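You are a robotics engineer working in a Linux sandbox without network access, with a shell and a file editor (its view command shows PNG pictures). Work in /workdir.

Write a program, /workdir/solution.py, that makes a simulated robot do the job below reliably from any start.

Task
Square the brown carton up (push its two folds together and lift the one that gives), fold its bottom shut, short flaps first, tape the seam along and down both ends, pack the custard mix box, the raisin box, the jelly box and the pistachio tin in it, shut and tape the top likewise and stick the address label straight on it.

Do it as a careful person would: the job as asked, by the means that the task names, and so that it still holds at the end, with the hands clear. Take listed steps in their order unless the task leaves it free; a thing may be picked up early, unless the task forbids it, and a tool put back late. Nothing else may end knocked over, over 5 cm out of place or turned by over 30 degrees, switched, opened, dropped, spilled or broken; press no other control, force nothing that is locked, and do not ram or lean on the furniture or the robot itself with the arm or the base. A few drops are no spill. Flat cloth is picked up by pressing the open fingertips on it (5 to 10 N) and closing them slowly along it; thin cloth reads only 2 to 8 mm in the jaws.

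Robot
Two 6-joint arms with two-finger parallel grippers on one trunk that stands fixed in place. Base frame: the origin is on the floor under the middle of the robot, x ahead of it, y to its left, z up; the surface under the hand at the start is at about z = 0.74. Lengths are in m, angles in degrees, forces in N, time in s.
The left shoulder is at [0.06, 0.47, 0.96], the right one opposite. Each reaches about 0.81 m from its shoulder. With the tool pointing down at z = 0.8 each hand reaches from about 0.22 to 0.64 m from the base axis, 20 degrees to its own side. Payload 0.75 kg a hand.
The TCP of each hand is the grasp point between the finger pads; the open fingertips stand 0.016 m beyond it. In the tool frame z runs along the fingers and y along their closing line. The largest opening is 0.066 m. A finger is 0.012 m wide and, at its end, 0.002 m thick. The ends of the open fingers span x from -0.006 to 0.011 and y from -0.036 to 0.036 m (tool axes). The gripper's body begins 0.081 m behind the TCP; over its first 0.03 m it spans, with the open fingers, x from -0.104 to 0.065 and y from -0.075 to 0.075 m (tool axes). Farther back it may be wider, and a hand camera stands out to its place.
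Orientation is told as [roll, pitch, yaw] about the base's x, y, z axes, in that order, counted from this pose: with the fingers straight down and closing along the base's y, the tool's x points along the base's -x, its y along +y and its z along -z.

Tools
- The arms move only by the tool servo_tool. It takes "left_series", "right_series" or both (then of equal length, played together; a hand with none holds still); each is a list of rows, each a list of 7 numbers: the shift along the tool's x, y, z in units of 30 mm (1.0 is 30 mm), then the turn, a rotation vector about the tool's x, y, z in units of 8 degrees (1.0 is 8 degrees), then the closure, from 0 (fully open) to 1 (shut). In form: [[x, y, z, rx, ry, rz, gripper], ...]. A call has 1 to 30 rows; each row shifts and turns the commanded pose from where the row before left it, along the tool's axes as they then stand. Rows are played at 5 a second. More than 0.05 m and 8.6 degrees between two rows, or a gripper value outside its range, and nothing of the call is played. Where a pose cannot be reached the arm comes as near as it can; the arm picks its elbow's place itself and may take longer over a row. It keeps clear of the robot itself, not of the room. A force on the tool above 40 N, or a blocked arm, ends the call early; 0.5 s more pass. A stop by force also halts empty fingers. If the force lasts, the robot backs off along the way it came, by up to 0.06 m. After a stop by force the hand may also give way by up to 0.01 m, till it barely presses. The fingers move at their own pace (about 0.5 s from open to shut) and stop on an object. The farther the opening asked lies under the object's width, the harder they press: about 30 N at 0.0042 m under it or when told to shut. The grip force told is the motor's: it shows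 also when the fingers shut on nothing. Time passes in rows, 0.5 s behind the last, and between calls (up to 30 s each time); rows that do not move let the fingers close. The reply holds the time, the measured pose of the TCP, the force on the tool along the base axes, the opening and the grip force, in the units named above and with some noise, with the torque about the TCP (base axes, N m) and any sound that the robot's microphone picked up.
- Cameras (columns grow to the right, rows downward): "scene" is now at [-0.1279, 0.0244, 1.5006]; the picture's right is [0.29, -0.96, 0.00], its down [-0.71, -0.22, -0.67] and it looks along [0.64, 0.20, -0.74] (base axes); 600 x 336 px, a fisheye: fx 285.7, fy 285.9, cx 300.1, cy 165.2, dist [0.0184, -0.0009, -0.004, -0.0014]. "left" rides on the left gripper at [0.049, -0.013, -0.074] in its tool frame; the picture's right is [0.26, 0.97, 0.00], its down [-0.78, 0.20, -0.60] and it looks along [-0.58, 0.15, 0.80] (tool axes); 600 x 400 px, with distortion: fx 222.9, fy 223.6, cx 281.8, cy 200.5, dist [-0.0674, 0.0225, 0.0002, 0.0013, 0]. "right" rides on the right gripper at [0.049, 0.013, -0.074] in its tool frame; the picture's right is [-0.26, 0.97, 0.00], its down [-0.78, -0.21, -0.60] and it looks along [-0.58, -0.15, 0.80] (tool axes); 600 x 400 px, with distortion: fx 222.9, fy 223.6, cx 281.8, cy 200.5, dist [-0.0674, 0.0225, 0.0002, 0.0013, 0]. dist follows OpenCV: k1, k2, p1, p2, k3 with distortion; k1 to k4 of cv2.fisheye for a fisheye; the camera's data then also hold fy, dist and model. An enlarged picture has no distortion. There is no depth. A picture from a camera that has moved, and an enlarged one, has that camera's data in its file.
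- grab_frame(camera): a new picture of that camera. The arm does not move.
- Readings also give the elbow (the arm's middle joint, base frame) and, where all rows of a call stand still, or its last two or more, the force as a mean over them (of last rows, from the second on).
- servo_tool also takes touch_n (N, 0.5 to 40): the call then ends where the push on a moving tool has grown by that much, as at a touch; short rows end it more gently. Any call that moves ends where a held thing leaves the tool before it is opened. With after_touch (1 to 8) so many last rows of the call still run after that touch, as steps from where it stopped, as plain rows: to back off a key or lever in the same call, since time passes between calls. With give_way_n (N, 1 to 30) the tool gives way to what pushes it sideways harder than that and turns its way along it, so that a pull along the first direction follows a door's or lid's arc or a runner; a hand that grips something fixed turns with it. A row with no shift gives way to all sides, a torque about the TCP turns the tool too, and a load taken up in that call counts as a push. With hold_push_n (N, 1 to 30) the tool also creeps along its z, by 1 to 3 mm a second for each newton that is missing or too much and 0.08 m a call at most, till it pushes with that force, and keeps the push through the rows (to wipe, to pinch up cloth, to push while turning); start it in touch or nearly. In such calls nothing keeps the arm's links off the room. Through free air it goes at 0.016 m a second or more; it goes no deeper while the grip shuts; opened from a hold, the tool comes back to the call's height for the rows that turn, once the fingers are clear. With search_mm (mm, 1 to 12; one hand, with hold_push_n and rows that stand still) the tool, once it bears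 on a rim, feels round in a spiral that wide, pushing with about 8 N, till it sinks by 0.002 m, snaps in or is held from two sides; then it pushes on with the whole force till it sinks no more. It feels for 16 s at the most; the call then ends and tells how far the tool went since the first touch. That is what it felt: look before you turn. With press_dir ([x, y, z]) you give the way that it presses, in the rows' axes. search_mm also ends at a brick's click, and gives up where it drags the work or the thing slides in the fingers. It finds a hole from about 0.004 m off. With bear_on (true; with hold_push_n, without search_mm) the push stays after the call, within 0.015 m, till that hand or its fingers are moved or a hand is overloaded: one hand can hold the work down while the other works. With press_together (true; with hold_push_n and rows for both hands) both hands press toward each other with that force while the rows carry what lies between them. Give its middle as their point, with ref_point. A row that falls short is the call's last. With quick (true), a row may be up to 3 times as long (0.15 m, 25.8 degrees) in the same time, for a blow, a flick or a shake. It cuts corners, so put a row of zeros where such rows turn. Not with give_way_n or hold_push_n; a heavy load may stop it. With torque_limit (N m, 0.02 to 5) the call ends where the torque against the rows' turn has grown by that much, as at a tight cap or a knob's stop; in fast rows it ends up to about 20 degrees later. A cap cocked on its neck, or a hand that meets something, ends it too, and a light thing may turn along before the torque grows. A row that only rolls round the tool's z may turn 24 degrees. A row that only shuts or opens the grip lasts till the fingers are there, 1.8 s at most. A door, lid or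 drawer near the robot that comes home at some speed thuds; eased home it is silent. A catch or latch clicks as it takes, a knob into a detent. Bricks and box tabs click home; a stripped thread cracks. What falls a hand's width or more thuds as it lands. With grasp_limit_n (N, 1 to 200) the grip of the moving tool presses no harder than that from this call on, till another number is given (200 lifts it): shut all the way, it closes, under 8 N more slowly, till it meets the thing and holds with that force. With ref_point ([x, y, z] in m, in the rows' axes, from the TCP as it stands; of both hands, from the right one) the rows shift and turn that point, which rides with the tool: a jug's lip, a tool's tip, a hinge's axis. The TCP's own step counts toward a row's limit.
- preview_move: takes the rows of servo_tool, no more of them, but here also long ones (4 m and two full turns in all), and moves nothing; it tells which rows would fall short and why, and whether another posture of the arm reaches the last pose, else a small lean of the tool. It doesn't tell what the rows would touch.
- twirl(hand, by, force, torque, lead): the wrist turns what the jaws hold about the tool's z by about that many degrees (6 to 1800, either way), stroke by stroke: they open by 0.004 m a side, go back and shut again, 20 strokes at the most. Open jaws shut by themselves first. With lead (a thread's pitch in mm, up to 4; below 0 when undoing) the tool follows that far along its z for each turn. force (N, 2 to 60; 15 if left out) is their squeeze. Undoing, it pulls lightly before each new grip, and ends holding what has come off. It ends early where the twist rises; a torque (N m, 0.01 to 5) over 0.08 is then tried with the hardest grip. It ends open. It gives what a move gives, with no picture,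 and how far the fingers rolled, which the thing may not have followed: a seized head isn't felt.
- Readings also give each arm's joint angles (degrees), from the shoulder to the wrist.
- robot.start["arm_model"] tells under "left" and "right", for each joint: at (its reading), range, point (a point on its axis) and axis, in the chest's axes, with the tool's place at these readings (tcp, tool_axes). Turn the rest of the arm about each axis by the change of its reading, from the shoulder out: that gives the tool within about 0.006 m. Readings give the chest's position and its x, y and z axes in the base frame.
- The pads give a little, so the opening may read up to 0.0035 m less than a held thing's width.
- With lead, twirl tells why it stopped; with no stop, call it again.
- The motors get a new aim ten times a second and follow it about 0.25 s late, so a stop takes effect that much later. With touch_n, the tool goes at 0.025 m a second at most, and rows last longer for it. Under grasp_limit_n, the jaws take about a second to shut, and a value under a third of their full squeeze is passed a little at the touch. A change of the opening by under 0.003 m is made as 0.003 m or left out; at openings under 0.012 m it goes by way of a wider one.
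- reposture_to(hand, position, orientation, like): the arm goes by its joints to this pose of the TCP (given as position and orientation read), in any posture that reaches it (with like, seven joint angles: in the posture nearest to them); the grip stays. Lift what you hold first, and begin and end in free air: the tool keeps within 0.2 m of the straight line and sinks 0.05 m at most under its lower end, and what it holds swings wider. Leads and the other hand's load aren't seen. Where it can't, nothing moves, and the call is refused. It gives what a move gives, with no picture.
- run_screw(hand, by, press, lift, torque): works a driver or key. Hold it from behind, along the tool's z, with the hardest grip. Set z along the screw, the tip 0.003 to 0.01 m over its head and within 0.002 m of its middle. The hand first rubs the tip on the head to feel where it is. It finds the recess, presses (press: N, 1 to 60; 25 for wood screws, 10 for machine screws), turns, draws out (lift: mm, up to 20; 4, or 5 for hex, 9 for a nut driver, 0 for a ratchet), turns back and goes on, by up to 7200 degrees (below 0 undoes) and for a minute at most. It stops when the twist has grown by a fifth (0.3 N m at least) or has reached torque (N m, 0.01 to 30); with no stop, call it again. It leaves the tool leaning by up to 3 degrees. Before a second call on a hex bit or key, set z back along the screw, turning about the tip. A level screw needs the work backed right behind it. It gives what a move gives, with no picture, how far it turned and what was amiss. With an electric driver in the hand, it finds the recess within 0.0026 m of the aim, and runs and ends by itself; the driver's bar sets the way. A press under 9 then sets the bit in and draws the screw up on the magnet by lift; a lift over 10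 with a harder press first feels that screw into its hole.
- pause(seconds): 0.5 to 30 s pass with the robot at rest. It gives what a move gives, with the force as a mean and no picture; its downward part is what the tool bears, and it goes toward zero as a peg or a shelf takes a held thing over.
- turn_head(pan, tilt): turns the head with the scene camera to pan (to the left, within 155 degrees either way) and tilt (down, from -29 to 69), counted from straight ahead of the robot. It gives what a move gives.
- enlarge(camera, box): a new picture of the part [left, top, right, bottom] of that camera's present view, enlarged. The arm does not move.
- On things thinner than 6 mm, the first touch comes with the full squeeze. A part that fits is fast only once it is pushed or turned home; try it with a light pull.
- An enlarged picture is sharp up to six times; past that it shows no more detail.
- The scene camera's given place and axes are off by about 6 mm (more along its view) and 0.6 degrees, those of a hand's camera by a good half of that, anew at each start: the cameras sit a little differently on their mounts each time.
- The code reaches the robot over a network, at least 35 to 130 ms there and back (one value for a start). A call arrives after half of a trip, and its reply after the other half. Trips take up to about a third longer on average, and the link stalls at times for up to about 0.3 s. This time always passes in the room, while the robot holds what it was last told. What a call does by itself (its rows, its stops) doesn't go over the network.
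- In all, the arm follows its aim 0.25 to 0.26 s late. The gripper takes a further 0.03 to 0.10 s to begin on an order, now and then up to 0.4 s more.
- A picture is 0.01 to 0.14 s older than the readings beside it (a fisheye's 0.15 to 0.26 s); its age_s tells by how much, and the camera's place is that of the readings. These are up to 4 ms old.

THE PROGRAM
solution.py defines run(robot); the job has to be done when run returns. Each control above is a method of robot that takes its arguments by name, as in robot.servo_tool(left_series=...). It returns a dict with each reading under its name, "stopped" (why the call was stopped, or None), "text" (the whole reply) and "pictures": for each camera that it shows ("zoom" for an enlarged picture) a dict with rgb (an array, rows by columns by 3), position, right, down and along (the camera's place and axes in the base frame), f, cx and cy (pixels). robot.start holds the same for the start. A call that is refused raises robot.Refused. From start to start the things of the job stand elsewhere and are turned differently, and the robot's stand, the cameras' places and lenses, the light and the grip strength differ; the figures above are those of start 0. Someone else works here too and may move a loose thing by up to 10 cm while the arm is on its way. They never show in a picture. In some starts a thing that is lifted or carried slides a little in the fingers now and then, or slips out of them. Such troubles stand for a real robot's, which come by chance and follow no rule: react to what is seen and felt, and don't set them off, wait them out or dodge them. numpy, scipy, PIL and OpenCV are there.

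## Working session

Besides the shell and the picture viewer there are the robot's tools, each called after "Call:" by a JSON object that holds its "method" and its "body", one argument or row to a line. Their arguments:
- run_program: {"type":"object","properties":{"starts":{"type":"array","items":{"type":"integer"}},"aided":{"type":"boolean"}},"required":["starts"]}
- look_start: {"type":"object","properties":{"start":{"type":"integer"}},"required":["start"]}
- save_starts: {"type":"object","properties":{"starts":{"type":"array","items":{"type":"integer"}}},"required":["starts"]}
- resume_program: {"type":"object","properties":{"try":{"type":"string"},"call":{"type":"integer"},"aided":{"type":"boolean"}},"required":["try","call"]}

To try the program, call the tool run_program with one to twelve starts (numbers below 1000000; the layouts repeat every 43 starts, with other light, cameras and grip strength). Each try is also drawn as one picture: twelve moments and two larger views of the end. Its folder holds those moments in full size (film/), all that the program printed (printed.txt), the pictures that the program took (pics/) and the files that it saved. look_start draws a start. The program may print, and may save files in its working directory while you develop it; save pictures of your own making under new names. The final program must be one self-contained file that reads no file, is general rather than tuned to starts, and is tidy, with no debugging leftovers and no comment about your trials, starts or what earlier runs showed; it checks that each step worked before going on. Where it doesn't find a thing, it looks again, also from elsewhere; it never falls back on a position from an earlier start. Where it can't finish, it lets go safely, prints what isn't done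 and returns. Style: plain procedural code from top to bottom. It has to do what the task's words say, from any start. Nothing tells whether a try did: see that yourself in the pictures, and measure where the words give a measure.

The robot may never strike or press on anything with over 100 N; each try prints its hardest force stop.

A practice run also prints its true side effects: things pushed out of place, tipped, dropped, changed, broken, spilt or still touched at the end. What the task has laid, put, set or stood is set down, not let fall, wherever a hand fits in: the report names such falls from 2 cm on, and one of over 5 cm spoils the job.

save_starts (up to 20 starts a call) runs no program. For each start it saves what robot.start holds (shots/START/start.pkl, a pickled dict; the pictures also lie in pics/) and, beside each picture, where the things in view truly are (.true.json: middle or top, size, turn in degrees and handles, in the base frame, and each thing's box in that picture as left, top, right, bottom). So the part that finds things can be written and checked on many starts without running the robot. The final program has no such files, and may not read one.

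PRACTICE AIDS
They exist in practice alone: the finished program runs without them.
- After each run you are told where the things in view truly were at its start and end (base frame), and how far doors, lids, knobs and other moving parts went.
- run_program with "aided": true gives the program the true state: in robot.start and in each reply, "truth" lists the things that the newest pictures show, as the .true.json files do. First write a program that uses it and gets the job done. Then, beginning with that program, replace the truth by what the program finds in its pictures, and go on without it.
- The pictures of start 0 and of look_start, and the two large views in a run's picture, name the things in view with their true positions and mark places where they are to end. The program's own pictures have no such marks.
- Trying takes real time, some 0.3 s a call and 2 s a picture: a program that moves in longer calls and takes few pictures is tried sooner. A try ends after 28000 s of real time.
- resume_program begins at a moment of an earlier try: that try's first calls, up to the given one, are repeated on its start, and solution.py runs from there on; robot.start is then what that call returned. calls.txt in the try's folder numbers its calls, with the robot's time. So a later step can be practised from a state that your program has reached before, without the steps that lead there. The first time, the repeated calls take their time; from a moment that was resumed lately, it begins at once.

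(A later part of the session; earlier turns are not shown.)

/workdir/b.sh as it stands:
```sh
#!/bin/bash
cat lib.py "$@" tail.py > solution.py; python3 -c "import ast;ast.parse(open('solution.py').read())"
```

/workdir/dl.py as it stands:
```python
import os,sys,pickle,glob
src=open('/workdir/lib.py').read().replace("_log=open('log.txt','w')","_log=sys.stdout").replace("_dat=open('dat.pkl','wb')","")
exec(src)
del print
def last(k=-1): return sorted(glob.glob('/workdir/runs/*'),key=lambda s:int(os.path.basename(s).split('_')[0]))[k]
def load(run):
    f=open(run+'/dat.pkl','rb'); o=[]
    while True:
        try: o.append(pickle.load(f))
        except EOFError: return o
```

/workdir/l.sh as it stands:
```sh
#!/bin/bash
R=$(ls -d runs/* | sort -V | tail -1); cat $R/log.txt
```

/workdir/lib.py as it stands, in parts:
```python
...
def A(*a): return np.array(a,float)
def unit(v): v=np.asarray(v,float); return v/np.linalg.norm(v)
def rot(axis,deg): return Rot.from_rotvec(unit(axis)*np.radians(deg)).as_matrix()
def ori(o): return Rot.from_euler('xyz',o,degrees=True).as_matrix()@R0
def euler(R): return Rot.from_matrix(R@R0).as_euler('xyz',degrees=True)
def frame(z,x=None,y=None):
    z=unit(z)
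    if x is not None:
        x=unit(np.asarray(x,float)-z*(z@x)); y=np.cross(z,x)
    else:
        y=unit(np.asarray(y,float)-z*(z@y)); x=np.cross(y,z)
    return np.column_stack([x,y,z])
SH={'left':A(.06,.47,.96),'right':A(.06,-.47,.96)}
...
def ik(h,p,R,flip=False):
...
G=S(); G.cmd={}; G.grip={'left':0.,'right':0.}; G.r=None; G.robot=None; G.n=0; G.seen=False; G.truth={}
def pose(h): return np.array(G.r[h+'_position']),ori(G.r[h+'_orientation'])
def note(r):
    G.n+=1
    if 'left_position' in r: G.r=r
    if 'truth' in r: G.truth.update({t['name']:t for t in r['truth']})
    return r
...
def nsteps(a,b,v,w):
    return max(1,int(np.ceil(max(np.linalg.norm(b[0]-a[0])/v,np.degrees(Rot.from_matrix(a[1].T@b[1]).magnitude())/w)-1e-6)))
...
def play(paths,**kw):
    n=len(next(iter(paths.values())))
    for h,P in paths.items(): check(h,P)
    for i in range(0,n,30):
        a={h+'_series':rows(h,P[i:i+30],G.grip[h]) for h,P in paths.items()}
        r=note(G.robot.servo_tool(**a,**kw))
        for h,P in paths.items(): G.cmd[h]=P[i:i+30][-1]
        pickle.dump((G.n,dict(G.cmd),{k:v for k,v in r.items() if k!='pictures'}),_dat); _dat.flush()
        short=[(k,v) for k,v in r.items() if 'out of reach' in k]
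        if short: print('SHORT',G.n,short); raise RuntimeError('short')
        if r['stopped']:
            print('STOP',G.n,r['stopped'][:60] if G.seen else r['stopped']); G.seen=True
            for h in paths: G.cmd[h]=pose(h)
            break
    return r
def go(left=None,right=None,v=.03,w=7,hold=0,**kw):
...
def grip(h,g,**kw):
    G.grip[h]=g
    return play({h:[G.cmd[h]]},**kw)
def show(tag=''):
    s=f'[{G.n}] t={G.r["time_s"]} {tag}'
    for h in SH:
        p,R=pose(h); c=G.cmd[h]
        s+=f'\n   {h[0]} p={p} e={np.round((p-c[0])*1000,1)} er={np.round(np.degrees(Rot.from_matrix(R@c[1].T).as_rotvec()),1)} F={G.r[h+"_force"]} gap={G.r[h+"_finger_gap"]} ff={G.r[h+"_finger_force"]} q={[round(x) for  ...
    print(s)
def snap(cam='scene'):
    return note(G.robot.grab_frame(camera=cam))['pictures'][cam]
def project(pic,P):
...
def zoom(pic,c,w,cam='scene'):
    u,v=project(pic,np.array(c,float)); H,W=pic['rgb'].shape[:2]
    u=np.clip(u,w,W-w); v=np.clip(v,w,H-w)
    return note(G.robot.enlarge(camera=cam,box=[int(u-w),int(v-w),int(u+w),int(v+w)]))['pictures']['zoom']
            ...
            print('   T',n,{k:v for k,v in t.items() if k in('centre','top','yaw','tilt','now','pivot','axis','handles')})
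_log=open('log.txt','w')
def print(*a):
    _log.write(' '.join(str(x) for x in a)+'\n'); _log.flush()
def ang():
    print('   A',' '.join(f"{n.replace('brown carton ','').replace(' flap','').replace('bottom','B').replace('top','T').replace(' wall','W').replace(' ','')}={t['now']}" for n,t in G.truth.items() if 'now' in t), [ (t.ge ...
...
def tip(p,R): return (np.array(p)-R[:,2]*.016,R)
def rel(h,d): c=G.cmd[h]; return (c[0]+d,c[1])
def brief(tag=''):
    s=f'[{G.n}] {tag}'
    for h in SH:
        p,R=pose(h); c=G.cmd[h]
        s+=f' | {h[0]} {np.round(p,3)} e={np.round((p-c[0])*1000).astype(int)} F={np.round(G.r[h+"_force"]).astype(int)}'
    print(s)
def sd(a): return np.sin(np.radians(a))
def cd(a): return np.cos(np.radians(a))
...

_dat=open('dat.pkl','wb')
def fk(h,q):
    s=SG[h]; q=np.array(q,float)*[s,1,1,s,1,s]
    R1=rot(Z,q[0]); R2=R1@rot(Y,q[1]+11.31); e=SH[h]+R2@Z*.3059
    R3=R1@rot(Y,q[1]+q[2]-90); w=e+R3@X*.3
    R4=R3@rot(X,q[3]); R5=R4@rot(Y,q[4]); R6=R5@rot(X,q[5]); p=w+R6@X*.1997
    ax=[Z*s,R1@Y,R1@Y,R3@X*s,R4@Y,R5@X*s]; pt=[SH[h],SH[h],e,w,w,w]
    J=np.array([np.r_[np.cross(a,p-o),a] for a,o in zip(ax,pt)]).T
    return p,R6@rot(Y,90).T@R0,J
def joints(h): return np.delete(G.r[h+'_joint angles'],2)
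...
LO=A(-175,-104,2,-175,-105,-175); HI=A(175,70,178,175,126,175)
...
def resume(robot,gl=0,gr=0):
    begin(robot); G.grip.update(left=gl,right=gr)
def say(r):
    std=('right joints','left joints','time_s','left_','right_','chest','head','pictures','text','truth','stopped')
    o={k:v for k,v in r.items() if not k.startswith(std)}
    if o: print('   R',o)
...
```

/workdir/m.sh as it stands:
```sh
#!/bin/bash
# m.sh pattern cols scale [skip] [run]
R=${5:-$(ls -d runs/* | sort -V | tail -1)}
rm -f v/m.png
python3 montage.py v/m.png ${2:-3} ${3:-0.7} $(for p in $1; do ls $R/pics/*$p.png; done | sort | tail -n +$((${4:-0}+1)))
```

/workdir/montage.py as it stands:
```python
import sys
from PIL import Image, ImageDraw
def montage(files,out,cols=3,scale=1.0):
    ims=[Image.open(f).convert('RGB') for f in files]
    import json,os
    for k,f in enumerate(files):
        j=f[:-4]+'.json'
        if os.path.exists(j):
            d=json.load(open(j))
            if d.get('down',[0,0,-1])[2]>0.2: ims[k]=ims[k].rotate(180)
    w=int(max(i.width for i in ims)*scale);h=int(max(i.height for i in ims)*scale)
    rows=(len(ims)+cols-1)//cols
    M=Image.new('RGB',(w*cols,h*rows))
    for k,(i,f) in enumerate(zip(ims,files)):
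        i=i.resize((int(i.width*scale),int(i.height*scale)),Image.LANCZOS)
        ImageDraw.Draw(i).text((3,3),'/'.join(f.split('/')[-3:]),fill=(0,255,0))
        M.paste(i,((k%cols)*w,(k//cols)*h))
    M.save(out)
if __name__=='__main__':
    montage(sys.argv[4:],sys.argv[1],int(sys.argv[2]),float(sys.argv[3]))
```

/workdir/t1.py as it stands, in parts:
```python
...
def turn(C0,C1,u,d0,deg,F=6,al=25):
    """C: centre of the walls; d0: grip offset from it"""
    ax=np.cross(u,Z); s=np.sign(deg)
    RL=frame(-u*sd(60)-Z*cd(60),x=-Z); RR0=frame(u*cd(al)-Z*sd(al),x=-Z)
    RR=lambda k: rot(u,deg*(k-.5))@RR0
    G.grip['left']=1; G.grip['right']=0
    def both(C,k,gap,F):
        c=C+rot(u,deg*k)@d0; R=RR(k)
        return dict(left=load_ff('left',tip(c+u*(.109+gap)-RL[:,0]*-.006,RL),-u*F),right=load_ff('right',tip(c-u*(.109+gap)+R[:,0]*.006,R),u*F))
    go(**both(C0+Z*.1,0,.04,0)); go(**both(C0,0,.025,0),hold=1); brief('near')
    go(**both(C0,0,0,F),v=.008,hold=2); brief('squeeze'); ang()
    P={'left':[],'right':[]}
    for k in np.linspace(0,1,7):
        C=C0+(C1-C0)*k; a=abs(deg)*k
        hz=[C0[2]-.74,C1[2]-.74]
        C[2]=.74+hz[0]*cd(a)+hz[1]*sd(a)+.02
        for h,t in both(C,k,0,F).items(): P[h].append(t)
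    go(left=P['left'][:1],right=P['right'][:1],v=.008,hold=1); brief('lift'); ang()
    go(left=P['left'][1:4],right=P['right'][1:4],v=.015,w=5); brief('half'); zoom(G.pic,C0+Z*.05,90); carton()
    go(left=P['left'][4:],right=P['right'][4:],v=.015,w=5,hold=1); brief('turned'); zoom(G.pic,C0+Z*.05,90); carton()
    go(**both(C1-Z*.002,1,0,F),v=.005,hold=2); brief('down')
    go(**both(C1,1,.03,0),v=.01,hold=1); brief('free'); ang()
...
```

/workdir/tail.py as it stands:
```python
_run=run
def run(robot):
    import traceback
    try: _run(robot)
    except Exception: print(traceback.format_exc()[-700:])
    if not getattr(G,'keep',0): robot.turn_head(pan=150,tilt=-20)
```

Call:
{"method": "resume_program", "body": {
  "try": "014_start19",
  "call": 39,
  "aided": true
}}

```text
start 19: the program ran to its end; ended at 66 s after 3 calls; force stops 0; side effects: none; picture: runs/021_start19/film.png
truly, at the start (base frame, m): brown carton middle [0.397, -0.025, 0.742], turned -90.0 degrees; custard mix box middle [0.288, 0.195, 0.771], turned -87.0 degrees; brown carton inside top [0.35, -0.025, 0.818], turned -90.0 degrees; raisin box middle [0.398, 0.19, 0.765], turned -87.0 degrees; jelly box middle [0.398, 0.31, 0.764], turned -3.0 degrees; pistachio tin middle [0.288, 0.32, 0.771], turned -90.0 degrees; address label middle [0.572, 0.2, 0.815], turned -90.0 degrees; brown carton left bottom flap middle [0.31, 0.005, 0.748], turned to 0.0 degrees (shut 90.0, open 0.0); brown carton front bottom flap middle [0.306, -0.025, 0.742], turned to 0.0 degrees (shut 90.0, open 0.0); brown carton left wall middle [0.397, 0.005, 0.748], turned to 2.0 degrees (shut 90.0, open 0.0); brown carton back bottom flap middle [0.306, -0.175, 0.751], turned to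 0.0 degrees (shut 90.0, open 0.0); brown carton back wall middle [0.397, -0.175, 0.751], turned to 178.0 degrees (shut 90.0, open 0.0); brown carton left top flap middle [0.485, 0.005, 0.748], turned to 0.0 degrees (shut 90.0, open 0.0); brown carton front top flap middle [0.489, -0.025, 0.742], turned to 0.0 degrees (shut 90.0, open 0.0); brown carton back top flap middle [0.489, -0.175, 0.751], turned to 0.0 degrees (shut 90.0, open 0.0); goods board middle [0.348, 0.25, 0.745], turned -90.0 degrees
truly, at the end (base frame, m): brown carton middle [0.404, -0.152, 0.742], turned -92.0 degrees; custard mix box middle [0.288, 0.195, 0.771], turned -87.0 degrees; raisin box middle [0.398, 0.19, 0.765], turned -87.0 degrees; jelly box middle [0.398, 0.31, 0.764], turned -3.0 degrees; pistachio tin middle [0.288, 0.32, 0.771], turned -90.0 degrees; address label middle [0.572, 0.2, 0.815], turned -90.0 degrees; brown carton right wall middle [0.4, -0.257, 0.819], turned to 91.1 degrees (shut 90.0, open 0.0); brown carton right bottom flap middle [0.313, -0.254, 0.819], turned to 0.0 degrees (shut 90.0, open 0.0); brown carton right top flap middle [0.487, -0.26, 0.819], turned to 0.0 degrees (shut 90.0, open 0.0); brown carton back wall middle [0.404, -0.148, 0.895], turned to 88.9 degrees (shut 90.0, open 0.0); brown carton back bottom flap middle [0.312, -0.145, 0.895], turned to 0.0 degrees (shut 90.0, open 0.0); brown carton back top flap middle [0.495, -0.152, 0.895], turned to 0.0 degrees (shut 90.0, open 0.0); red tape gun middle [0.468, -0.44, 0.769], turned 10.0 degrees; goods board middle [0.348, 0.25, 0.745], turned -90.0 degrees; brown carton front bottom flap middle [0.312, -0.148, 0.742], turned to 0.0 degrees (shut 90.0, open 0.0); brown carton front top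 flap middle [0.495, -0.155, 0.742], turned to 0.1 degrees (shut 90.0, open 0.0)
truly, parts that move: brown carton left bottom flap turns from 90 (shut) to 0 (open) degrees: 0 at the start, 0 to 0 on the way, -0 at the end; brown carton front bottom flap turns from 90 (shut) to 0 (open) degrees: 0 at the start, 0 to 0 on the way, 0 at the end; brown carton left wall turns from 90 (shut) to 0 (open) degrees: 2 at the start, 2 to 135 on the way, 91.1 at the end; brown carton back bottom flap turns from 90 (shut) to 0 (open) degrees: 0 at the start, 0 to 0 on the way, 0 at the end; brown carton back wall turns from 90 (shut) to 0 (open) degrees: 178 at the start, 45 to 178 on the way, 88.9 at the end; brown carton left top flap turns from 90 (shut) to 0 (open) degrees: 0 at the start, 0 to 0 on the way, -0 at the end; brown carton front top flap turns from 90 (shut) to 0 (open) degrees: 0 at the start, 0 to 0.1 on the way, 0.1 at the end; brown carton back top flap turns from 90 (shut) to 0 (open) degrees: 0 at the start, 0 to 0 on the way, 0 at the end
```

```bash
cd /workdir && ./l.sh; ./m.sh "_zoom" 3 0.6 2
```

```text
    back bottom flap {'centre': [0.312, -0.145, 0.895], 'axis': [-0.03, -1.0, 0.0], 'pivot': [0.35, -0.147, 0.895], 'now': 0.0}
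    back top flap {'centre': [0.495, -0.152, 0.895], 'axis': [0.03, 1.0, 0.0], 'pivot': [0.457, -0.15, 0.895], 'now': 0.0}
    front bottom flap {'centre': [0.312, -0.148, 0.742], 'axis': [0.03, 1.0, 0.0], 'pivot': [0.35, -0.15, 0.742], 'now': 0.0}
    front top flap {'centre': [0.495, -0.155, 0.742], 'axis': [-0.03, -1.0, 0.0], 'pivot': [0.457, -0.153, 0.742], 'now': 0.1}
    left bottom flap {'centre': [0.32, -0.04, 0.819], 'axis': [0.0, 0.02, 1.0], 'pivot': [0.358, -0.042, 0.819], 'now': -0.0}
    right bottom flap {'centre': [0.313, -0.254, 0.819], 'axis': [0.0, -0.02, -1.0], 'pivot': [0.351, -0.255, 0.819], 'now': 0.0}
     {'centre': [0.404, -0.152, 0.742], 'size': [0.21, 0.106, 0.004], 'yaw': -92.0, 'tilt': 0}
LIMIT right 16 [ 0.3964 -0.3172  0.934 ] [  -3.    4.  140.   95.   59. -180.]
   ~~~~^^^^^^^
  File "solution.py", line 235, in run
    turn(C0,C1,u,Z*.01,90)
    ~~~~^^^^^^^^^^^^^^^^^^
  File "solution.py", line 215, in turn
    go(**both(C0+Z*.1,0,.04,0)); go(**both(C0,0,.025,0),hold=1); brief('near')
    ~~^^^^^^^^^^^^^^^^^^^^^^^^^
  File "solution.py", line 83, in go
    return play(P,**kw)
  File "solution.py", line 60, in play
    for h,P in paths.items(): check(h,P)
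                              ~~~~~^^^^^
  File "solution.py", line 181, in check
    if (q<LO).any() or (q>HI).any(): print('LIMIT',h,k,p,np.round(q)); raise RuntimeError('limit')
                                                                       ^^^^^^^^^^^^^^^^^^^^^^^^^^^
RuntimeError: limit
ls: cannot access 'runs/021_start19/pics/*_zoom.png': No such file or directory
Traceback (most recent call last):
  File "/workdir/montage.py", line 20, in <module>
    montage(sys.argv[4:],sys.argv[1],int(sys.argv[2]),float(sys.argv[3]))
    ~~~~~~~^^^^^^^^^^^^^^^^^^^^^^^^^^^^^^^^^^^^^^^^^^^^^^^^^^^^^^^^^^^^^^
  File "/workdir/montage.py", line 11, in montage
    w=int(max(i.width for i in ims)*scale);h=int(max(i.height for i in ims)*scale)
          ~~~^^^^^^^^^^^^^^^^^^^^^^
ValueError: max() iterable argument is empty
```

View /workdir/v/m.png

```text
The path /workdir/v/m.png does not exist. Please provide a valid path.
```

```bash
cd /workdir && cat >> lib.py <<'E'
def near_q(h,P,q):
    c=[q+(ik(h,*P,f)-q+180)%360-180 for f in (False,True)]
    return min(c,key=lambda x:np.abs(x-q).sum())
def jgo(left=None,right=None,hold=0,flip=False,**kw):
    T={h:(t if isinstance(t,list) else [t]) for h,t in (('left',left),('right',right)) if t is not None}
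    P={h:[] for h in T}; cur={h:near_q(h,G.cmd[h],joints(h)) for h in T}
    for k in range(max(len(t) for t in T.values())):
        tg={h:ik(h,*t[min(k,len(t)-1)],flip) for h,t in T.items()}
        for h in T:
            if tg[h] is None: print('UNREACHABLE',h,k); raise RuntimeError('unreachable')
        for n in range(1,200):
            S={h:[fk(h,cur[h]+(tg[h]-cur[h])*i/n)[:2] for i in range(n+1)] for h in T}
            if all(nsteps(a,b,.035,7.5)==1 for s in S.values() for a,b in zip(s,s[1:])) and all(np.abs(tg[h]-cur[h]).max()/n<10 for h in T): break
        for h in T: P[h]+=S[h][1:]; cur[h]=tg[h]
    for h in T: P[h]+=[P[h][-1]]*hold
    return play(P,**kw)
def pics(p):
    pickle.dump((G.n,dict(G.cmd),{**{k:v for k,v in G.r.items() if k!='pictures'},'truth':list(G.truth.values())}),_dat); _dat.flush()
E
python3 - <<'E'
s=open('/workdir/lib.py').read()
s=s.replace("pickle.dump((G.n,dict(G.cmd),{k:v for k,v in r.items() if k!='pictures'}),_dat); _dat.flush()\n        short","pics(0)\n        short")
s=s.replace("""    return note(G.robot.grab_frame(camera=cam))['pictures'][cam]""","""    p=note(G.robot.grab_frame(camera=cam))['pictures'][cam]; pics(0); return p""")
open('/workdir/lib.py','w').write(s)
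E
cat > dry.py <<'E'
"""dry.py RUNPREFIX N [truthrun truthN]: run solution.py on an ideal robot from the state logged at call N"""
import sys,glob,pickle,builtins,traceback,numpy as np
def state(prefix,n):
    f=open(glob.glob(f'/workdir/runs/{prefix}*')[0]+'/dat.pkl','rb'); best=None; tr={}
    while True:
        try: d=pickle.load(f)
        except EOFError: break
        if d[0]<=n:
            best=d[2]; tr.update({t['name']:t for t in d[2].get('truth',[])})
    return best,tr
st,tr=state(sys.argv[1],int(sys.argv[2]))
if len(sys.argv)>3: tr.update(state(sys.argv[3],int(sys.argv[4]))[1])
src=open('/workdir/solution.py').read().replace("open('log.txt','w')","open('/tmp/dry.log','w')").replace("open('dat.pkl','wb')","open('/dev/null','wb')")
L={}; exec(src,L); globals().update({k:L[k] for k in 'A ori euler ik fk Rot SH rot X Y Z near_q LO HI'.split()})
BOX={'rail':((-.022,-.075,-.125),(.022,.075,-.081)),'mount':((-.106,-.025,-.15),(0,.025,-.081)),'cam':((0,-.028,-.11),(.066,.028,-.06)),'motor':((-.03,-.03,-.23),(.03,.03,-.125)),'fing':((-.02,-.04,-.081),(.02,.04,-.04))}
def cloud(h,q):
    p,R,_=fk(h,q); P=[];N=[]
    for n,(a,b) in BOX.items():
        g=np.stack(np.meshgrid(*[np.linspace(x,y,max(2,int((y-x)/.02)+1)) for x,y in zip(a,b)]),-1).reshape(-1,3); P.append(p+g@R.T); N+=[n]*len(g)
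    return np.vstack(P),N
class Mock:
    def __init__(s):
        s.r=dict(st); s.r['truth']=list(tr.values()); s.r['stopped']=None; s.r['text']=''; s.start=dict(s.r); s.n=0
        s.P={h:(A(*st[h+'_position']),ori(st[h+'_orientation'])) for h in SH}; s.q={h:np.delete(st[h+'_joint angles'],2) for h in SH}
    def out(s):
        s.n+=1
        for h in SH:
            s.r[h+'_position']=list(s.P[h][0]); s.r[h+'_orientation']=list(euler(s.P[h][1])); s.r[h+'_joint angles']=list(np.insert(s.q[h],2,0)); s.r[h+'_force']=[0,0,0]
        pic=dict(rgb=np.zeros((336,600,3),np.uint8),position=A(-.13,0,1.5),right=-Y,down=A(-.8,0,-.6),along=A(.6,0,-.8),f=285,cx=300,cy=165)
        return {**s.r,'pictures':{k:pic for k in('scene','left','right','zoom')}}
    def servo_tool(s,left_series=None,right_series=None,**kw):
        S={h:x for h,x in(('left',left_series),('right',right_series)) if x}; gap=(9,);low={h:(9,) for h in SH}; w={h:999 for h in SH}; jump=0
        for i in range(len(next(iter(S.values())))):
            for h,x in S.items():
                r=x[i]; p,R=s.P[h]; assert np.linalg.norm(r[:3])*.03<=.05 and np.linalg.norm(r[3:6])*8<=8.6,r
                s.P[h]=(p+R@A(*r[:3])*.03,R@Rot.from_rotvec(np.radians(A(*r[3:6])*8)).as_matrix()); q=near_q(h,s.P[h],s.q[h]); jump=max(jump,np.abs(q-s.q[h]).max()); s.q[h]=q; w[h]=min(w[h],abs(q[4]))
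            C={h:cloud(h,s.q[h]) for h in SH}
            D=np.linalg.norm(C['left'][0][:,None]-C['right'][0][None],axis=2); a,b=np.unravel_index(D.argmin(),D.shape)
            gap=min(gap,(round(D[a,b],3),C['left'][1][a],C['right'][1][b]))
            for h in S: k=C[h][0][:,2].argmin(); low[h]=min(low[h],(round(C[h][0][k,2]-.74,3),C[h][1][k]))
        m=''
        if gap[0]<.035: m+=f' GAP{gap}'
        for h in S:
            if low[h][0]<.03: m+=f' LOW {h}{low[h]}'
            if w[h]<15: m+=f' SING {h} {w[h]:.0f}'
        if jump>15: m+=f' JUMP {jump:.0f}'
        if m or '-v' in sys.argv[0:1] or V: builtins.print(s.n+1,{h[0]:' '.join(str(int(x)) for x in s.q[h]) for h in S},m.replace('np.float64',''))
        return s.out()
    def reposture_to(s,hand,position,orientation,like=None):
        s.P[hand]=(A(*position),ori(orientation)); s.q[hand]=ik(hand,*s.P[hand]) if like is None else near_q(hand,s.P[hand],np.delete(like,2)); return s.out()
    def __getattr__(s,n): return lambda **k: s.out()
import os; V=os.environ.get('V')
try: L['_run'](Mock()); print('dry ok')
except Exception: print(traceback.format_exc()[-600:]); print(''.join(open('/tmp/dry.log').readlines()[-1:]))
E
sed -i 's/RR0=frame(u\*cd(al)-Z\*sd(al),x=-Z)/RR0=frame(u*cd(al)-Z*sd(al),x=-ax)/; s/    go(\*\*both(C0+Z\*.1,0,.04,0)); go/    jgo(**both(C0+Z*.1,0,.04,0)); go/' t1.py; ./b.sh t1.py; V=1 python3 dry.py 014 39
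```

```text
1 {'r': '13 0 108 15 70 7'} 
3 {'l': '38 28 93 78 45 -107', 'r': '-4 9 139 93 67 -104'} 
4 {'l': '39 42 92 91 42 -124', 'r': '-1 31 137 105 69 -126'} 
5 {'l': '44 44 87 90 41 -120', 'r': '5 31 137 110 68 -127'} 
6 {'l': '44 41 87 88 41 -117', 'r': '5 27 138 108 67 -123'} 
7 {'l': '43 35 84 78 42 -104', 'r': '4 15 123 76 68 -45'} 
9 {'l': '43 38 84 81 42 -108', 'r': '3 31 107 68 85 -2'} 
11 {'l': '43 40 85 84 42 -112', 'r': '3 34 107 68 84 -5'} 
12 {'l': '38 37 91 85 44 -116', 'r': '-2 34 107 64 87 -6'} 
dry ok
```

Call:
{"method": "resume_program", "body": {
  "try": "014_start19",
  "call": 39,
  "aided": true
}}

```text
start 19: the program ran to its end; ended at 86 s after 15 calls; force stops 2, the hardest at 45 N; side effects: kit carton back is still touched; picture: runs/022_start19/film.png
truly, at the start (base frame, m): brown carton middle [0.397, -0.025, 0.742], turned -90.0 degrees; custard mix box middle [0.288, 0.195, 0.771], turned -87.0 degrees; brown carton inside top [0.35, -0.025, 0.818], turned -90.0 degrees; raisin box middle [0.398, 0.19, 0.765], turned -87.0 degrees; jelly box middle [0.398, 0.31, 0.764], turned -3.0 degrees; pistachio tin middle [0.288, 0.32, 0.771], turned -90.0 degrees; address label middle [0.572, 0.2, 0.815], turned -90.0 degrees; brown carton left bottom flap middle [0.31, 0.005, 0.748], turned to 0.0 degrees (shut 90.0, open 0.0); brown carton front bottom flap middle [0.306, -0.025, 0.742], turned to 0.0 degrees (shut 90.0, open 0.0); brown carton left wall middle [0.397, 0.005, 0.748], turned to 2.0 degrees (shut 90.0, open 0.0); brown carton back bottom flap middle [0.306, -0.175, 0.751], turned to 0.0 degrees (shut 90.0, open 0.0); brown carton back wall middle [0.397, -0.175, 0.751], turned to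 178.0 degrees (shut 90.0, open 0.0); brown carton left top flap middle [0.485, 0.005, 0.748], turned to 0.0 degrees (shut 90.0, open 0.0); brown carton front top flap middle [0.489, -0.025, 0.742], turned to 0.0 degrees (shut 90.0, open 0.0); brown carton back top flap middle [0.489, -0.175, 0.751], turned to 0.0 degrees (shut 90.0, open 0.0); goods board middle [0.348, 0.25, 0.745], turned -90.0 degrees
truly, at the end (base frame, m): brown carton middle [0.384, -0.178, 0.742], turned -91.0 degrees; custard mix box middle [0.288, 0.195, 0.771], turned -87.0 degrees; raisin box middle [0.398, 0.19, 0.765], turned -87.0 degrees; jelly box middle [0.398, 0.31, 0.764], turned -3.0 degrees; pistachio tin middle [0.288, 0.32, 0.771], turned -90.0 degrees; address label middle [0.572, 0.2, 0.815], turned -90.0 degrees; brown carton left wall middle [0.386, -0.075, 0.819], turned to 86.8 degrees (shut 90.0, open 0.0); brown carton left top flap middle [0.473, -0.077, 0.819], turned to -0.0 degrees (shut 90.0, open 0.0); brown carton back wall middle [0.384, -0.186, 0.895], turned to 93.2 degrees (shut 90.0, open 0.0); brown carton back top flap middle [0.475, -0.188, 0.895], turned to 0.1 degrees (shut 90.0, open 0.0); brown carton right wall middle [0.382, -0.289, 0.818], turned to 86.8 degrees (shut 90.0, open 0.0); brown carton right top flap middle [0.469, -0.29, 0.818], turned to 0.0 degrees (shut 90.0, open 0.0); brown carton left bottom flap middle [0.299, -0.073, 0.819], turned to 0.3 degrees (shut 90.0, open 0.0); brown carton back bottom flap middle [0.292, -0.184, 0.895], turned to 0.1 degrees (shut 90.0, open 0.0); brown carton right bottom flap middle [0.294, -0.287, 0.818], turned to 0.0 degrees (shut 90.0, open 0.0); brown carton front top flap middle [0.475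, -0.18, 0.742], turned to 1.0 degrees (shut 90.0, open 0.0)
truly, parts that move: brown carton left bottom flap turns from 90 (shut) to 0 (open) degrees: 0 at the start, 0 to 0.3 on the way, 0.3 at the end; brown carton front bottom flap turns from 90 (shut) to 0 (open) degrees: 0 at the start, 0 to 0.2 on the way, 0.2 at the end; brown carton left wall turns from 90 (shut) to 0 (open) degrees: 2 at the start, 2 to 119.7 on the way, 86.8 at the end; brown carton back bottom flap turns from 90 (shut) to 0 (open) degrees: 0 at the start, 0 to 0.1 on the way, 0.1 at the end; brown carton back wall turns from 90 (shut) to 0 (open) degrees: 178 at the start, 60.3 to 178 on the way, 93.2 at the end; brown carton left top flap turns from 90 (shut) to 0 (open) degrees: 0 at the start, 0 to 0 on the way, -0 at the end; brown carton front top flap turns from 90 (shut) to 0 (open) degrees: 0 at the start, 0 to 1 on the way, 1 at the end; brown carton back top flap turns from 90 (shut) to 0 (open) degrees: 0 at the start, 0 to 0.1 on the way, 0.1 at the end
```

```bash
cd /workdir && ./l.sh | grep -v "front\|back top"; ./m.sh "_zoom" 3 0.6
```

```text
    back bottom flap {'centre': [0.312, -0.145, 0.895], 'axis': [-0.03, -1.0, 0.0], 'pivot': [0.35, -0.147, 0.895], 'now': 0.0}
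    left bottom flap {'centre': [0.32, -0.04, 0.819], 'axis': [0.0, 0.02, 1.0], 'pivot': [0.358, -0.042, 0.819], 'now': -0.0}
    right bottom flap {'centre': [0.313, -0.254, 0.819], 'axis': [0.0, -0.02, -1.0], 'pivot': [0.351, -0.255, 0.819], 'now': 0.0}
     {'centre': [0.404, -0.152, 0.742], 'size': [0.21, 0.106, 0.004], 'yaw': -92.0, 'tilt': 0}
[4] near | l [0.406 0.002 0.835] e=[-1  0  3] F=[-3  4  3] | r [ 0.394 -0.294  0.84 ] e=[ 4  3 10] F=[-2  1  2]
[5] squeeze | l [ 0.399 -0.031  0.837] e=[7 5 1] F=[-4  5  0] | r [ 0.39  -0.263  0.84 ] e=[ 6 -1 10] F=[-2 -3  2]
[6] lift | l [ 0.397 -0.03   0.84 ] e=[  5   6 -15] F=[ 4 -1 -5] | r [ 0.392 -0.262  0.855] e=[8 0 4] F=[ 2 -2 -6]
[7] half | l [ 0.4   -0.031  0.903] e=[  2   4 -17] F=[ 1 -1 -3] | r [ 0.398 -0.262  0.924] e=[ 3 -1  2] F=[ 0  0 -2]
    back bottom flap {'centre': [0.291, -0.155, 0.893], 'axis': [0.01, -1.0, 0.0], 'pivot': [0.329, -0.154, 0.893], 'now': 0.1}
    left bottom flap {'centre': [0.294, -0.06, 0.817], 'axis': [0.0, 0.17, 0.99], 'pivot': [0.332, -0.06, 0.817], 'now': 0.3}
    right bottom flap {'centre': [0.295, -0.274, 0.818], 'axis': [0.0, -0.17, -0.99], 'pivot': [0.333, -0.274, 0.818], 'now': 0.0}
     {'centre': [0.382, -0.179, 0.742], 'size': [0.21, 0.106, 0.004], 'yaw': -90.0, 'tilt': 0}
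[9] turned | l [ 0.4   -0.038  0.902] e=[-1 -2  7] F=[ 1 -1  2] | r [ 0.415 -0.256  0.925] e=[10  5 26] F=[ 1  1 18]
    back bottom flap {'centre': [0.29, -0.161, 0.894], 'axis': [0.0, -1.0, 0.0], 'pivot': [0.328, -0.161, 0.894], 'now': 0.1}
    left bottom flap {'centre': [0.294, -0.063, 0.818], 'axis': [0.0, 0.12, 0.99], 'pivot': [0.332, -0.063, 0.818], 'now': 0.3}
    right bottom flap {'centre': [0.294, -0.277, 0.818], 'axis': [0.0, -0.12, -0.99], 'pivot': [0.332, -0.277, 0.818], 'now': 0.0}
     {'centre': [0.381, -0.178, 0.742], 'size': [0.21, 0.106, 0.004], 'yaw': -90.0, 'tilt': 0}
STOP 11 stopped in row 6 (right hand): the force on the tool passed its limit at 40 N (the readings are from after the stop); the commanded pose is now the measured one
[11] down | l [ 0.405 -0.038  0.897] e=[0 0 0] F=[1 0 0] | r [ 0.418 -0.257  0.925] e=[0 0 0] F=[0 0 2]
STOP 12 stopped in row 7 (right hand): the force on the tool passed 
[12] free | l [ 0.413 -0.004  0.869] e=[0 0 0] F=[-2  2  0] | r [ 0.418 -0.282  0.925] e=[0 0 0] F=[-1 -1  1]
    back bottom flap {'centre': [0.292, -0.184, 0.895], 'axis': [-0.02, -1.0, 0.0], 'pivot': [0.331, -0.185, 0.895], 'now': 0.1}
    left bottom flap {'centre': [0.299, -0.073, 0.819], 'axis': [0.0, -0.06, 1.0], 'pivot': [0.337, -0.074, 0.819], 'now': 0.3}
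    right bottom flap {'centre': [0.294, -0.287, 0.818], 'axis': [0.0, 0.06, -1.0], 'pivot': [0.332, -0.288, 0.818], 'now': 0.0}
     {'centre': [0.384, -0.178, 0.742], 'size': [0.21, 0.106, 0.004], 'yaw': -91.0, 'tilt': 0}
```

View /workdir/v/m.png

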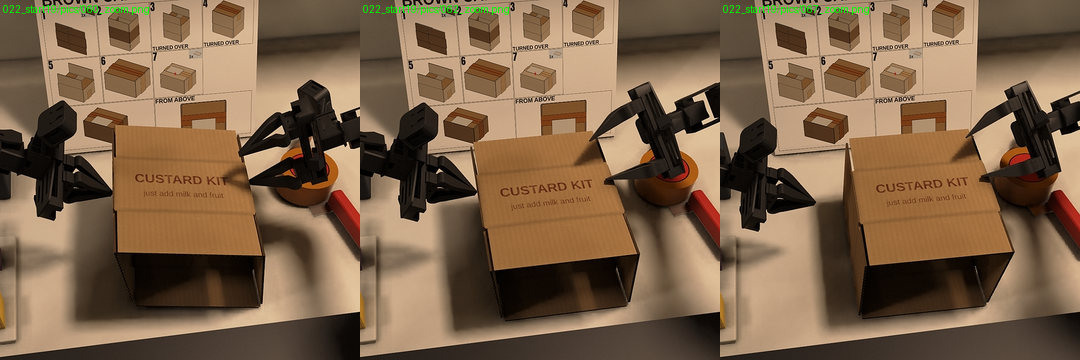

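```bash
cd /workdir && ./l.sh | grep "^   A"; python3 - <<'E'
from dl import *
for n,c,r in load(last()):
    if n in(4,5,6):
        t={x['name']:x for x in r['truth']}
        print(n,[(k[13:],t[k]['centre']) for k in t if 'wall' in k], r['right_finger_gap'],r['right_orientation'])
E
ls runs/022*/film; python3 montage.py v/m.png 3 0.6 runs/022*/film/0[3-8]*
```

```text
   A rightW=119.7 backW=60.3 rightB=0.0 backB=0.0 backT=0.0 frontB=0.0 leftW=119.7 leftB=-0.0 leftT=-0.0 [([0.358, -0.178, 0.843], -98.0)]
   A rightW=119.7 backW=60.3 rightB=0.0 backB=0.0 backT=0.0 frontB=0.0 leftW=119.7 leftB=-0.0 leftT=-0.0 [([0.361, -0.177, 0.855], -101.0)]
   A rightW=86.8 backW=93.2 rightB=0.0 backB=0.1 backT=0.1 frontB=0.2 leftW=86.8 leftB=0.3 leftT=-0.0 rightT=0.0 [([0.361, -0.177, 0.855], -101.0)]
4 [('right wall', [0.4, -0.257, 0.819]), ('back wall', [0.404, -0.148, 0.895]), ('left wall', [0.407, -0.043, 0.819])] 0.0657 [66.0, -46.1, -2.7]
5 [('right wall', [0.395, -0.249, 0.819]), ('back wall', [0.416, -0.123, 0.913]), ('left wall', [0.425, -0.042, 0.86])] 0.0656 [66.6, -46.1, -1.9]
6 [('right wall', [0.392, -0.252, 0.832]), ('back wall', [0.429, -0.121, 0.912]), ('left wall', [0.433, -0.044, 0.852])] 0.0656 [66.8, -45.8, -1.9]
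00_60s.png
01_63s.png
02_63s.png
03_70s.png
04_70s.png
05_76s.png
06_76s.png
07_83s.png
08_83s.png
09_83s.png
10_83s.png
11_86s.png
```

View /workdir/v/m.png

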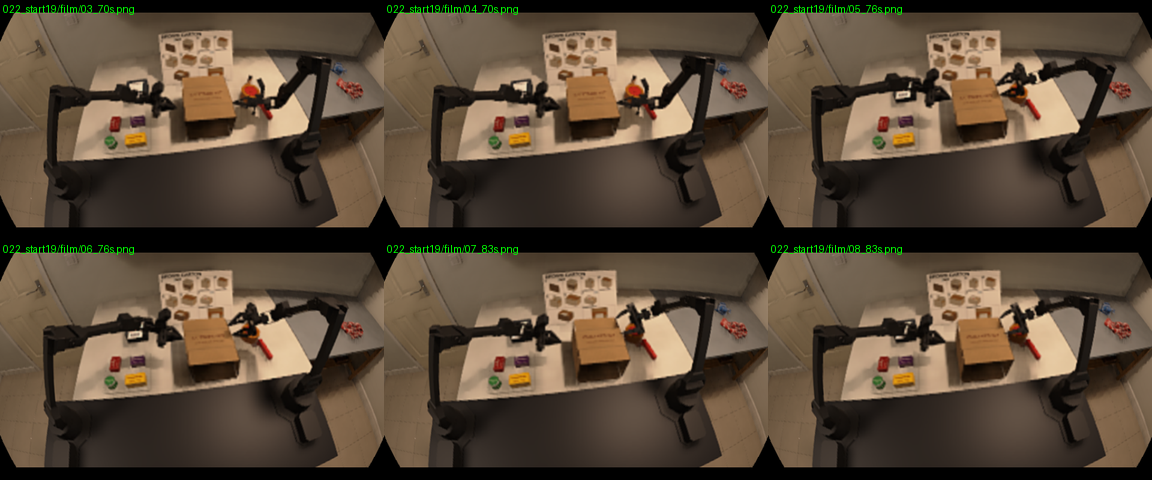

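```bash
cd /workdir && cat > t1.py <<'E'
def T(n): return G.truth['brown carton'+(' '+n if n else '')]
def has(n): return 'brown carton '+n in G.truth
def carton():
    for n in ('left bottom flap','right bottom flap','back bottom flap',''):
        if 'brown carton'+(' '+n if n else '') in G.truth: print('   ',n,{k:v for k,v in T(n).items() if k in ('centre','pivot','axis','now','yaw','tilt')})
SIDE={'left':1,'right':-1}
def pinch_turn(C0,u,C1,u1,half=.128):
    """C: centre of the walls"""
    ax=np.cross(u,Z); M0=np.column_stack([ax,u,Z]); yaw=np.degrees(np.arctan2(np.cross(u,u1)[2],u@u1))
    Rt=frame(A(cd(22),0,-sd(22)),y=Y)
    def both(C,M,back=0): return {h:(C+M@(A(-.100,s*.107,-.008)-Rt[:,2]*back),M@Rt) for h,s in SIDE.items()}
    G.grip.update(left=.2,right=.2)
    jgo(**both(C0+Z*.07,M0,.09)); go(**both(C0,M0,.06),hold=1); brief('near')
    go(**both(C0,M0),v=.015,hold=1); brief('in')
    G.grip.update(left=1,right=1); play({h:[G.cmd[h]] for h in SH}); show('pinched'); ang()
    P={h:[] for h in SH}
    for k in np.linspace(0,1,10):
        C=C0+(C1-C0)*k; C[2]=.74+.079*cd(90*k)+half*sd(90*k)+.02; M=rot(Z,yaw*k)@M0@rot(Y,90*k)
        for h,t in both(C,M).items(): P[h].append(t)
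    go(**{h:P[h][:5] for h in SH},v=.02,w=6); brief('half'); zoom(G.pic,C0+Z*.05,90); carton()
    go(**{h:P[h][5:] for h in SH},v=.02,w=6,hold=1); brief('turned'); zoom(G.pic,C0+Z*.05,90); carton()
    C[2]=.74+half
    go(**both(C,M),v=.005,hold=2); brief('down'); carton()
    G.grip.update(left=.3,right=.3); play({h:[G.cmd[h]] for h in SH}); brief('open')
    go(**both(C,M,.07),v=.02,hold=1); brief('free'); ang()
def run(robot):
    resume(robot,1,1)
    go(right=rel('right',A(0,-.04,.05)))
    G.pic=snap()
    b=T('back bottom flap'); u=unit(A(*b['axis'])*A(1,1,0)); u*=np.sign(u[1]); ax=np.cross(u,Z)
    C0=A(*b['pivot'])+ax*.053; C0[2]=.74+.079
    pinch_turn(C0,u,A(.38,-.15,0),Y)
    G.pic=snap(); zoom(G.pic,C0+Z*.05,90); carton()
E
./b.sh t1.py; V=1 python3 dry.py 014 39
```

```text
1 {'r': '19 1 104 15 70 14'} 
3 {'l': '92 41 79 -70 79 119', 'r': '97 4 146 -71 74 151'} 
4 {'l': '89 51 78 -74 74 127', 'r': '90 25 146 -84 68 171'} 
Traceback (most recent call last):
  File "/workdir/dry.py", line 53, in <module>
    try: L['_run'](Mock()); print('dry ok')
         ~~~~~~~~~^^^^^^^^
  File "<string>", line 249, in run
  File "<string>", line 231, in pinch_turn
  File "<string>", line 83, in go
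  File "<string>", line 60, in play
  File "<string>", line 181, in check
RuntimeError: limit

LIMIT right 3 [ 0.2998 -0.2525  0.811 ] [  76.   31.  144. -100.   67.  175.]
```

```bash
cd /workdir && python3 - <<'E'
from dl import *
for x in (.40,.45):
  for y in (-.15,-.08,0):
    for t in (22,32):
        Rt=frame(A(cd(t),0,-sd(t)),y=Y); o=''
        for h,s in(('left',1),('right',-1)):
            for back in (.06,0):
                q=ik(h,A(x,y,.819)+A(-.1,s*.107,-.008)-Rt[:,2]*back,Rt); o+=' | '+(' '.join(str(int(v)) for v in q) if q is not None else 'None')
        print(x,y,t,o)
E
python3 - <<'E'
import pickle,json,numpy as np,cv2,sys
sys.path.insert(0,'/workdir')
from dl import *
# top-down views of several starts
tiles=[]
for s in (0,2,5,8,10,14,15,18):
    st=pickle.load(open(f'/workdir/shots/{s}/start.pkl','rb')); p=st['pictures']['scene']
    gx,gy=np.meshgrid(np.arange(.85,.05,-.0033),np.arange(.45,-.7,-.0033),indexing='ij')
    uv=project(p,np.stack([gx,gy,np.full_like(gx,.74)],-1).reshape(-1,3)).reshape(*gx.shape,2).astype(np.float32)
    im=cv2.remap(p['rgb'],uv[...,0],uv[...,1],cv2.INTER_LINEAR)
    for x in(.2,.4,.6): cv2.line(im,(0,int((.85-x)/.0033)),(8,int((.85-x)/.0033)),(0,255,0)); cv2.line(im,(165,int((.85-x)/.0033)),(175,int((.85-x)/.0033)),(0,255,0))
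    for y in(.2,0,-.2,-.4): cv2.line(im,(int((.45-y)/.0033),230),(int((.45-y)/.0033),242),(0,255,0))
    cv2.putText(im,str(s),(5,20),0,.6,(0,255,0)); tiles.append(im)
tiles.append(0*im)
cv2.imwrite('/workdir/v/m.png',np.vstack([np.hstack(tiles[i:i+3]) for i in (0,3,6)])[...,::-1])
E
```

```text
0.4 -0.15 22  | 90 53 74 -72 76 125 | 83 56 72 -76 71 125 | 90 24 148 -87 68 173 | 75 31 146 -103 67 177
0.4 -0.15 32  | 87 48 75 -63 71 118 | 82 52 73 -66 66 118 | 84 13 149 -85 57 160 | 71 23 147 -102 55 168
0.4 -0.08 22  | 90 43 96 -75 73 137 | 82 46 94 -81 68 138 | 90 28 134 -83 69 161 | 79 33 132 -95 66 164
0.4 -0.08 32  | 87 37 97 -67 66 129 | 80 42 95 -73 61 130 | 86 19 135 -78 59 151 | 75 27 133 -91 55 156
0.4 0 22  | 90 34 116 -79 70 149 | 81 39 114 -87 66 151 | 90 34 116 -79 70 149 | 81 39 114 -87 66 151
0.4 0 32  | 86 28 117 -72 62 140 | 78 33 115 -81 57 143 | 86 28 117 -72 62 140 | 78 33 115 -81 57 143
0.45 -0.15 22  | 84 53 73 -75 72 123 | 78 57 69 -78 67 123 | 76 25 147 -100 66 172 | 63 31 142 -114 65 174
0.45 -0.15 32  | 82 49 73 -65 67 115 | 76 54 69 -68 62 115 | 71 14 147 -96 54 159 | 60 24 142 -111 52 165
0.45 -0.08 22  | 83 43 95 -79 69 136 | 76 47 92 -85 64 136 | 80 28 133 -92 66 161 | 69 34 129 -103 63 163
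0.45 -0.08 32  | 81 38 95 -71 62 126 | 74 44 92 -75 57 127 | 76 20 133 -86 55 149 | 66 28 129 -98 51 154
0.45 0 22  | 82 35 116 -85 67 148 | 73 39 112 -93 63 150 | 82 35 116 -85 67 148 | 73 39 112 -93 63 150
0.45 0 32  | 79 28 116 -78 58 138 | 71 35 112 -85 53 141 | 79 28 116 -78 58 138 | 71 35 112 -85 53 141
```

View /workdir/v/m.png

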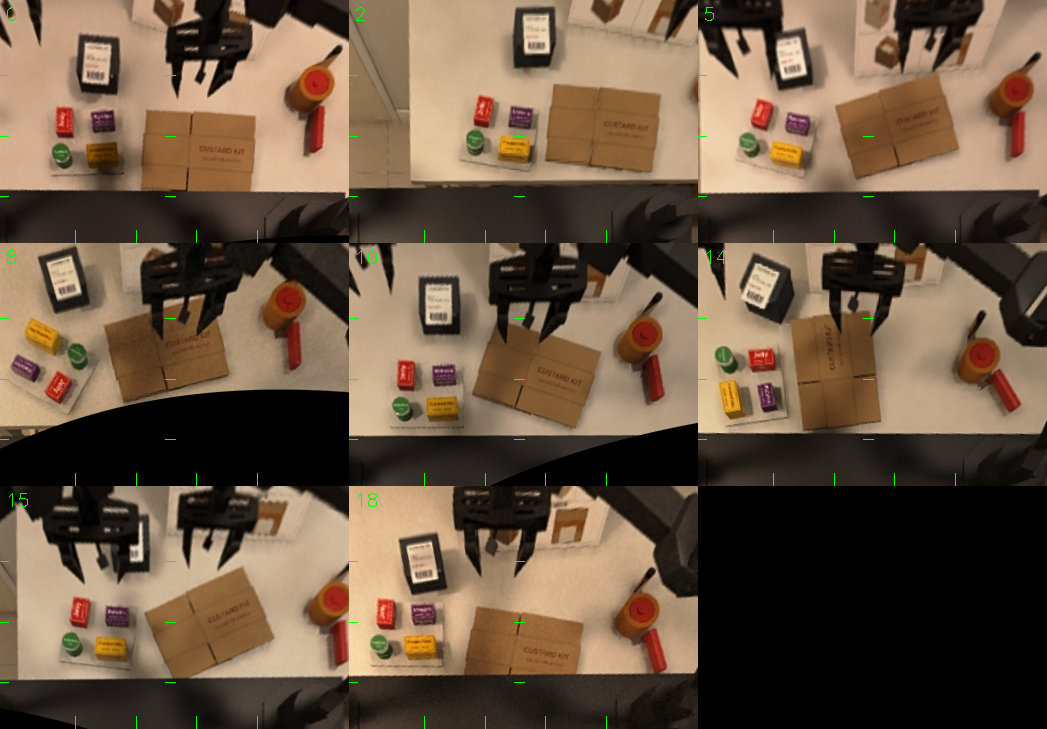

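```bash
cd /workdir && cat > t1.py <<'E'
def T(n): return G.truth['brown carton'+(' '+n if n else '')]
def has(n): return 'brown carton '+n in G.truth
def carton():
    for n in ('left bottom flap','right bottom flap','back bottom flap',''):
        if 'brown carton'+(' '+n if n else '') in G.truth: print('   ',n,{k:v for k,v in T(n).items() if k in ('centre','pivot','axis','now','yaw','tilt')})
SIDE={'left':1,'right':-1}
def sync(*hs):
    for h in hs or SH: G.cmd[h]=pose(h)
def home_in(n=2,gain=1.,**T):
    for i in range(n):
        go(**{h:(G.cmd[h][0]+(t[0]-pose(h)[0])*gain,t[1]) for h,t in T.items()},hold=1)
def turn(C0,u,C1,u1,h0,h1,d0,F=5,al=12):
    ax=np.cross(u,Z); M0=np.column_stack([ax,u,Z]); yaw=np.degrees(np.arctan2(np.cross(u,u1)[2],u@u1))
    RL=frame(A(0,-sd(60),-cd(60)),x=-Z); RR=frame(A(0,cd(al),-sd(al)),x=-Z)
    G.grip['left']=1; G.grip['right']=0.1
    def both(C,k,gap):
        N=rot(Z,yaw*k)@M0; M=N@rot(Y,90*k); c=C+M@d0; w=N[:,1]; L=N@RL; R=M@RR
        return dict(left=tip(c+w*(.109+gap)+L[:,0]*.006,L),right=tip(c-w*(.109+gap)+R[:,0]*.006,R))
    C0=A(C0[0],C0[1],.74+h0); C1=A(C1[0],C1[1],.74+h1)
    jgo(**both(C0+Z*.08,0,.04)); go(**both(C0,0,.02),hold=1); home_in(2,**both(C0,0,.015)); brief('near')
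    def carry(P,**kw):
        go(**{h:[(p[h][0]+off[h],p[h][1]) for p in P] for h in SH},hold_push_n=F,press_together=True,**kw); say(G.r)
    off={h:G.cmd[h][0]-both(C0,0,.015)[h][0] for h in SH}
    go(**{h:(t[0]+off[h],t[1]) for h,t in both(C0,0,.0).items()},v=.008)
    carry([both(C0,0,0)],hold=8); brief('squeeze'); ang()
    P=[]
    for k in np.linspace(0,1,7):
        C=C0+(C1-C0)*k; C[2]=.74+h0*cd(90*k)+h1*sd(90*k)+.025; P.append(both(C,k,0))
    carry(P[:1],v=.008,hold=1); brief('lift'); ang()
    carry(P[1:4],v=.015,w=5); brief('half'); zoom(G.pic,C0+Z*.05,90); carton()
    carry(P[4:],v=.015,w=5,hold=1); brief('turned'); zoom(G.pic,C0+Z*.05,90); carton(); ang()
    carry([both(C1,1,0)],v=.005,hold=2); brief('down'); carton()
    go(**{h:rel(h,u1*s*.05) for h,s in SIDE.items()},v=.01,hold=2); brief('free'); sync(); ang()
def run(robot):
    resume(robot,1,1)
    go(right=rel('right',A(0,-.04,.05)))
    G.pic=snap()
    b=T('back bottom flap'); u=unit(A(*b['axis'])*A(1,1,0)); u*=np.sign(u[1]); ax=np.cross(u,Z)
    C0=A(*b['pivot'])+ax*.053
    turn(C0,u,A(.38,-.15,0),Y,.079,.128,A(-.01,0,.035))
    G.pic=snap(); zoom(G.pic,C0,90); carton()
E
./b.sh t1.py; V=1 python3 dry.py 014 39
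```

```text
1 {'r': '19 1 104 15 70 14'} 
3 {'l': '39 27 95 78 44 -107', 'r': '-6 19 126 78 82 -146'} 
4 {'l': '41 38 93 89 41 -121', 'r': '-3 34 125 84 79 -159'} 
5 {'l': '41 38 93 89 41 -120', 'r': '-2 34 125 84 79 -159'} 
6 {'l': '41 38 93 89 41 -120', 'r': '-2 34 125 84 79 -159'} 
7 {'l': '43 40 90 88 40 -118', 'r': '0 34 125 87 78 -159'} 
8 {'l': '43 40 90 88 40 -118', 'r': '0 34 125 87 78 -159'} 
9 {'l': '43 37 90 85 40 -113', 'r': '0 29 126 86 78 -155'} 
10 {'l': '42 32 84 74 42 -98', 'r': '0 25 115 78 88 -95'} 
12 {'l': '42 36 86 80 40 -106', 'r': '0 38 109 79 96 -58'} 
14 {'l': '42 38 86 84 40 -111', 'r': '0 42 108 79 95 -61'} 
15 {'l': '37 34 96 86 43 -118', 'r': '-7 42 107 72 99 -61'} 
dry ok
```

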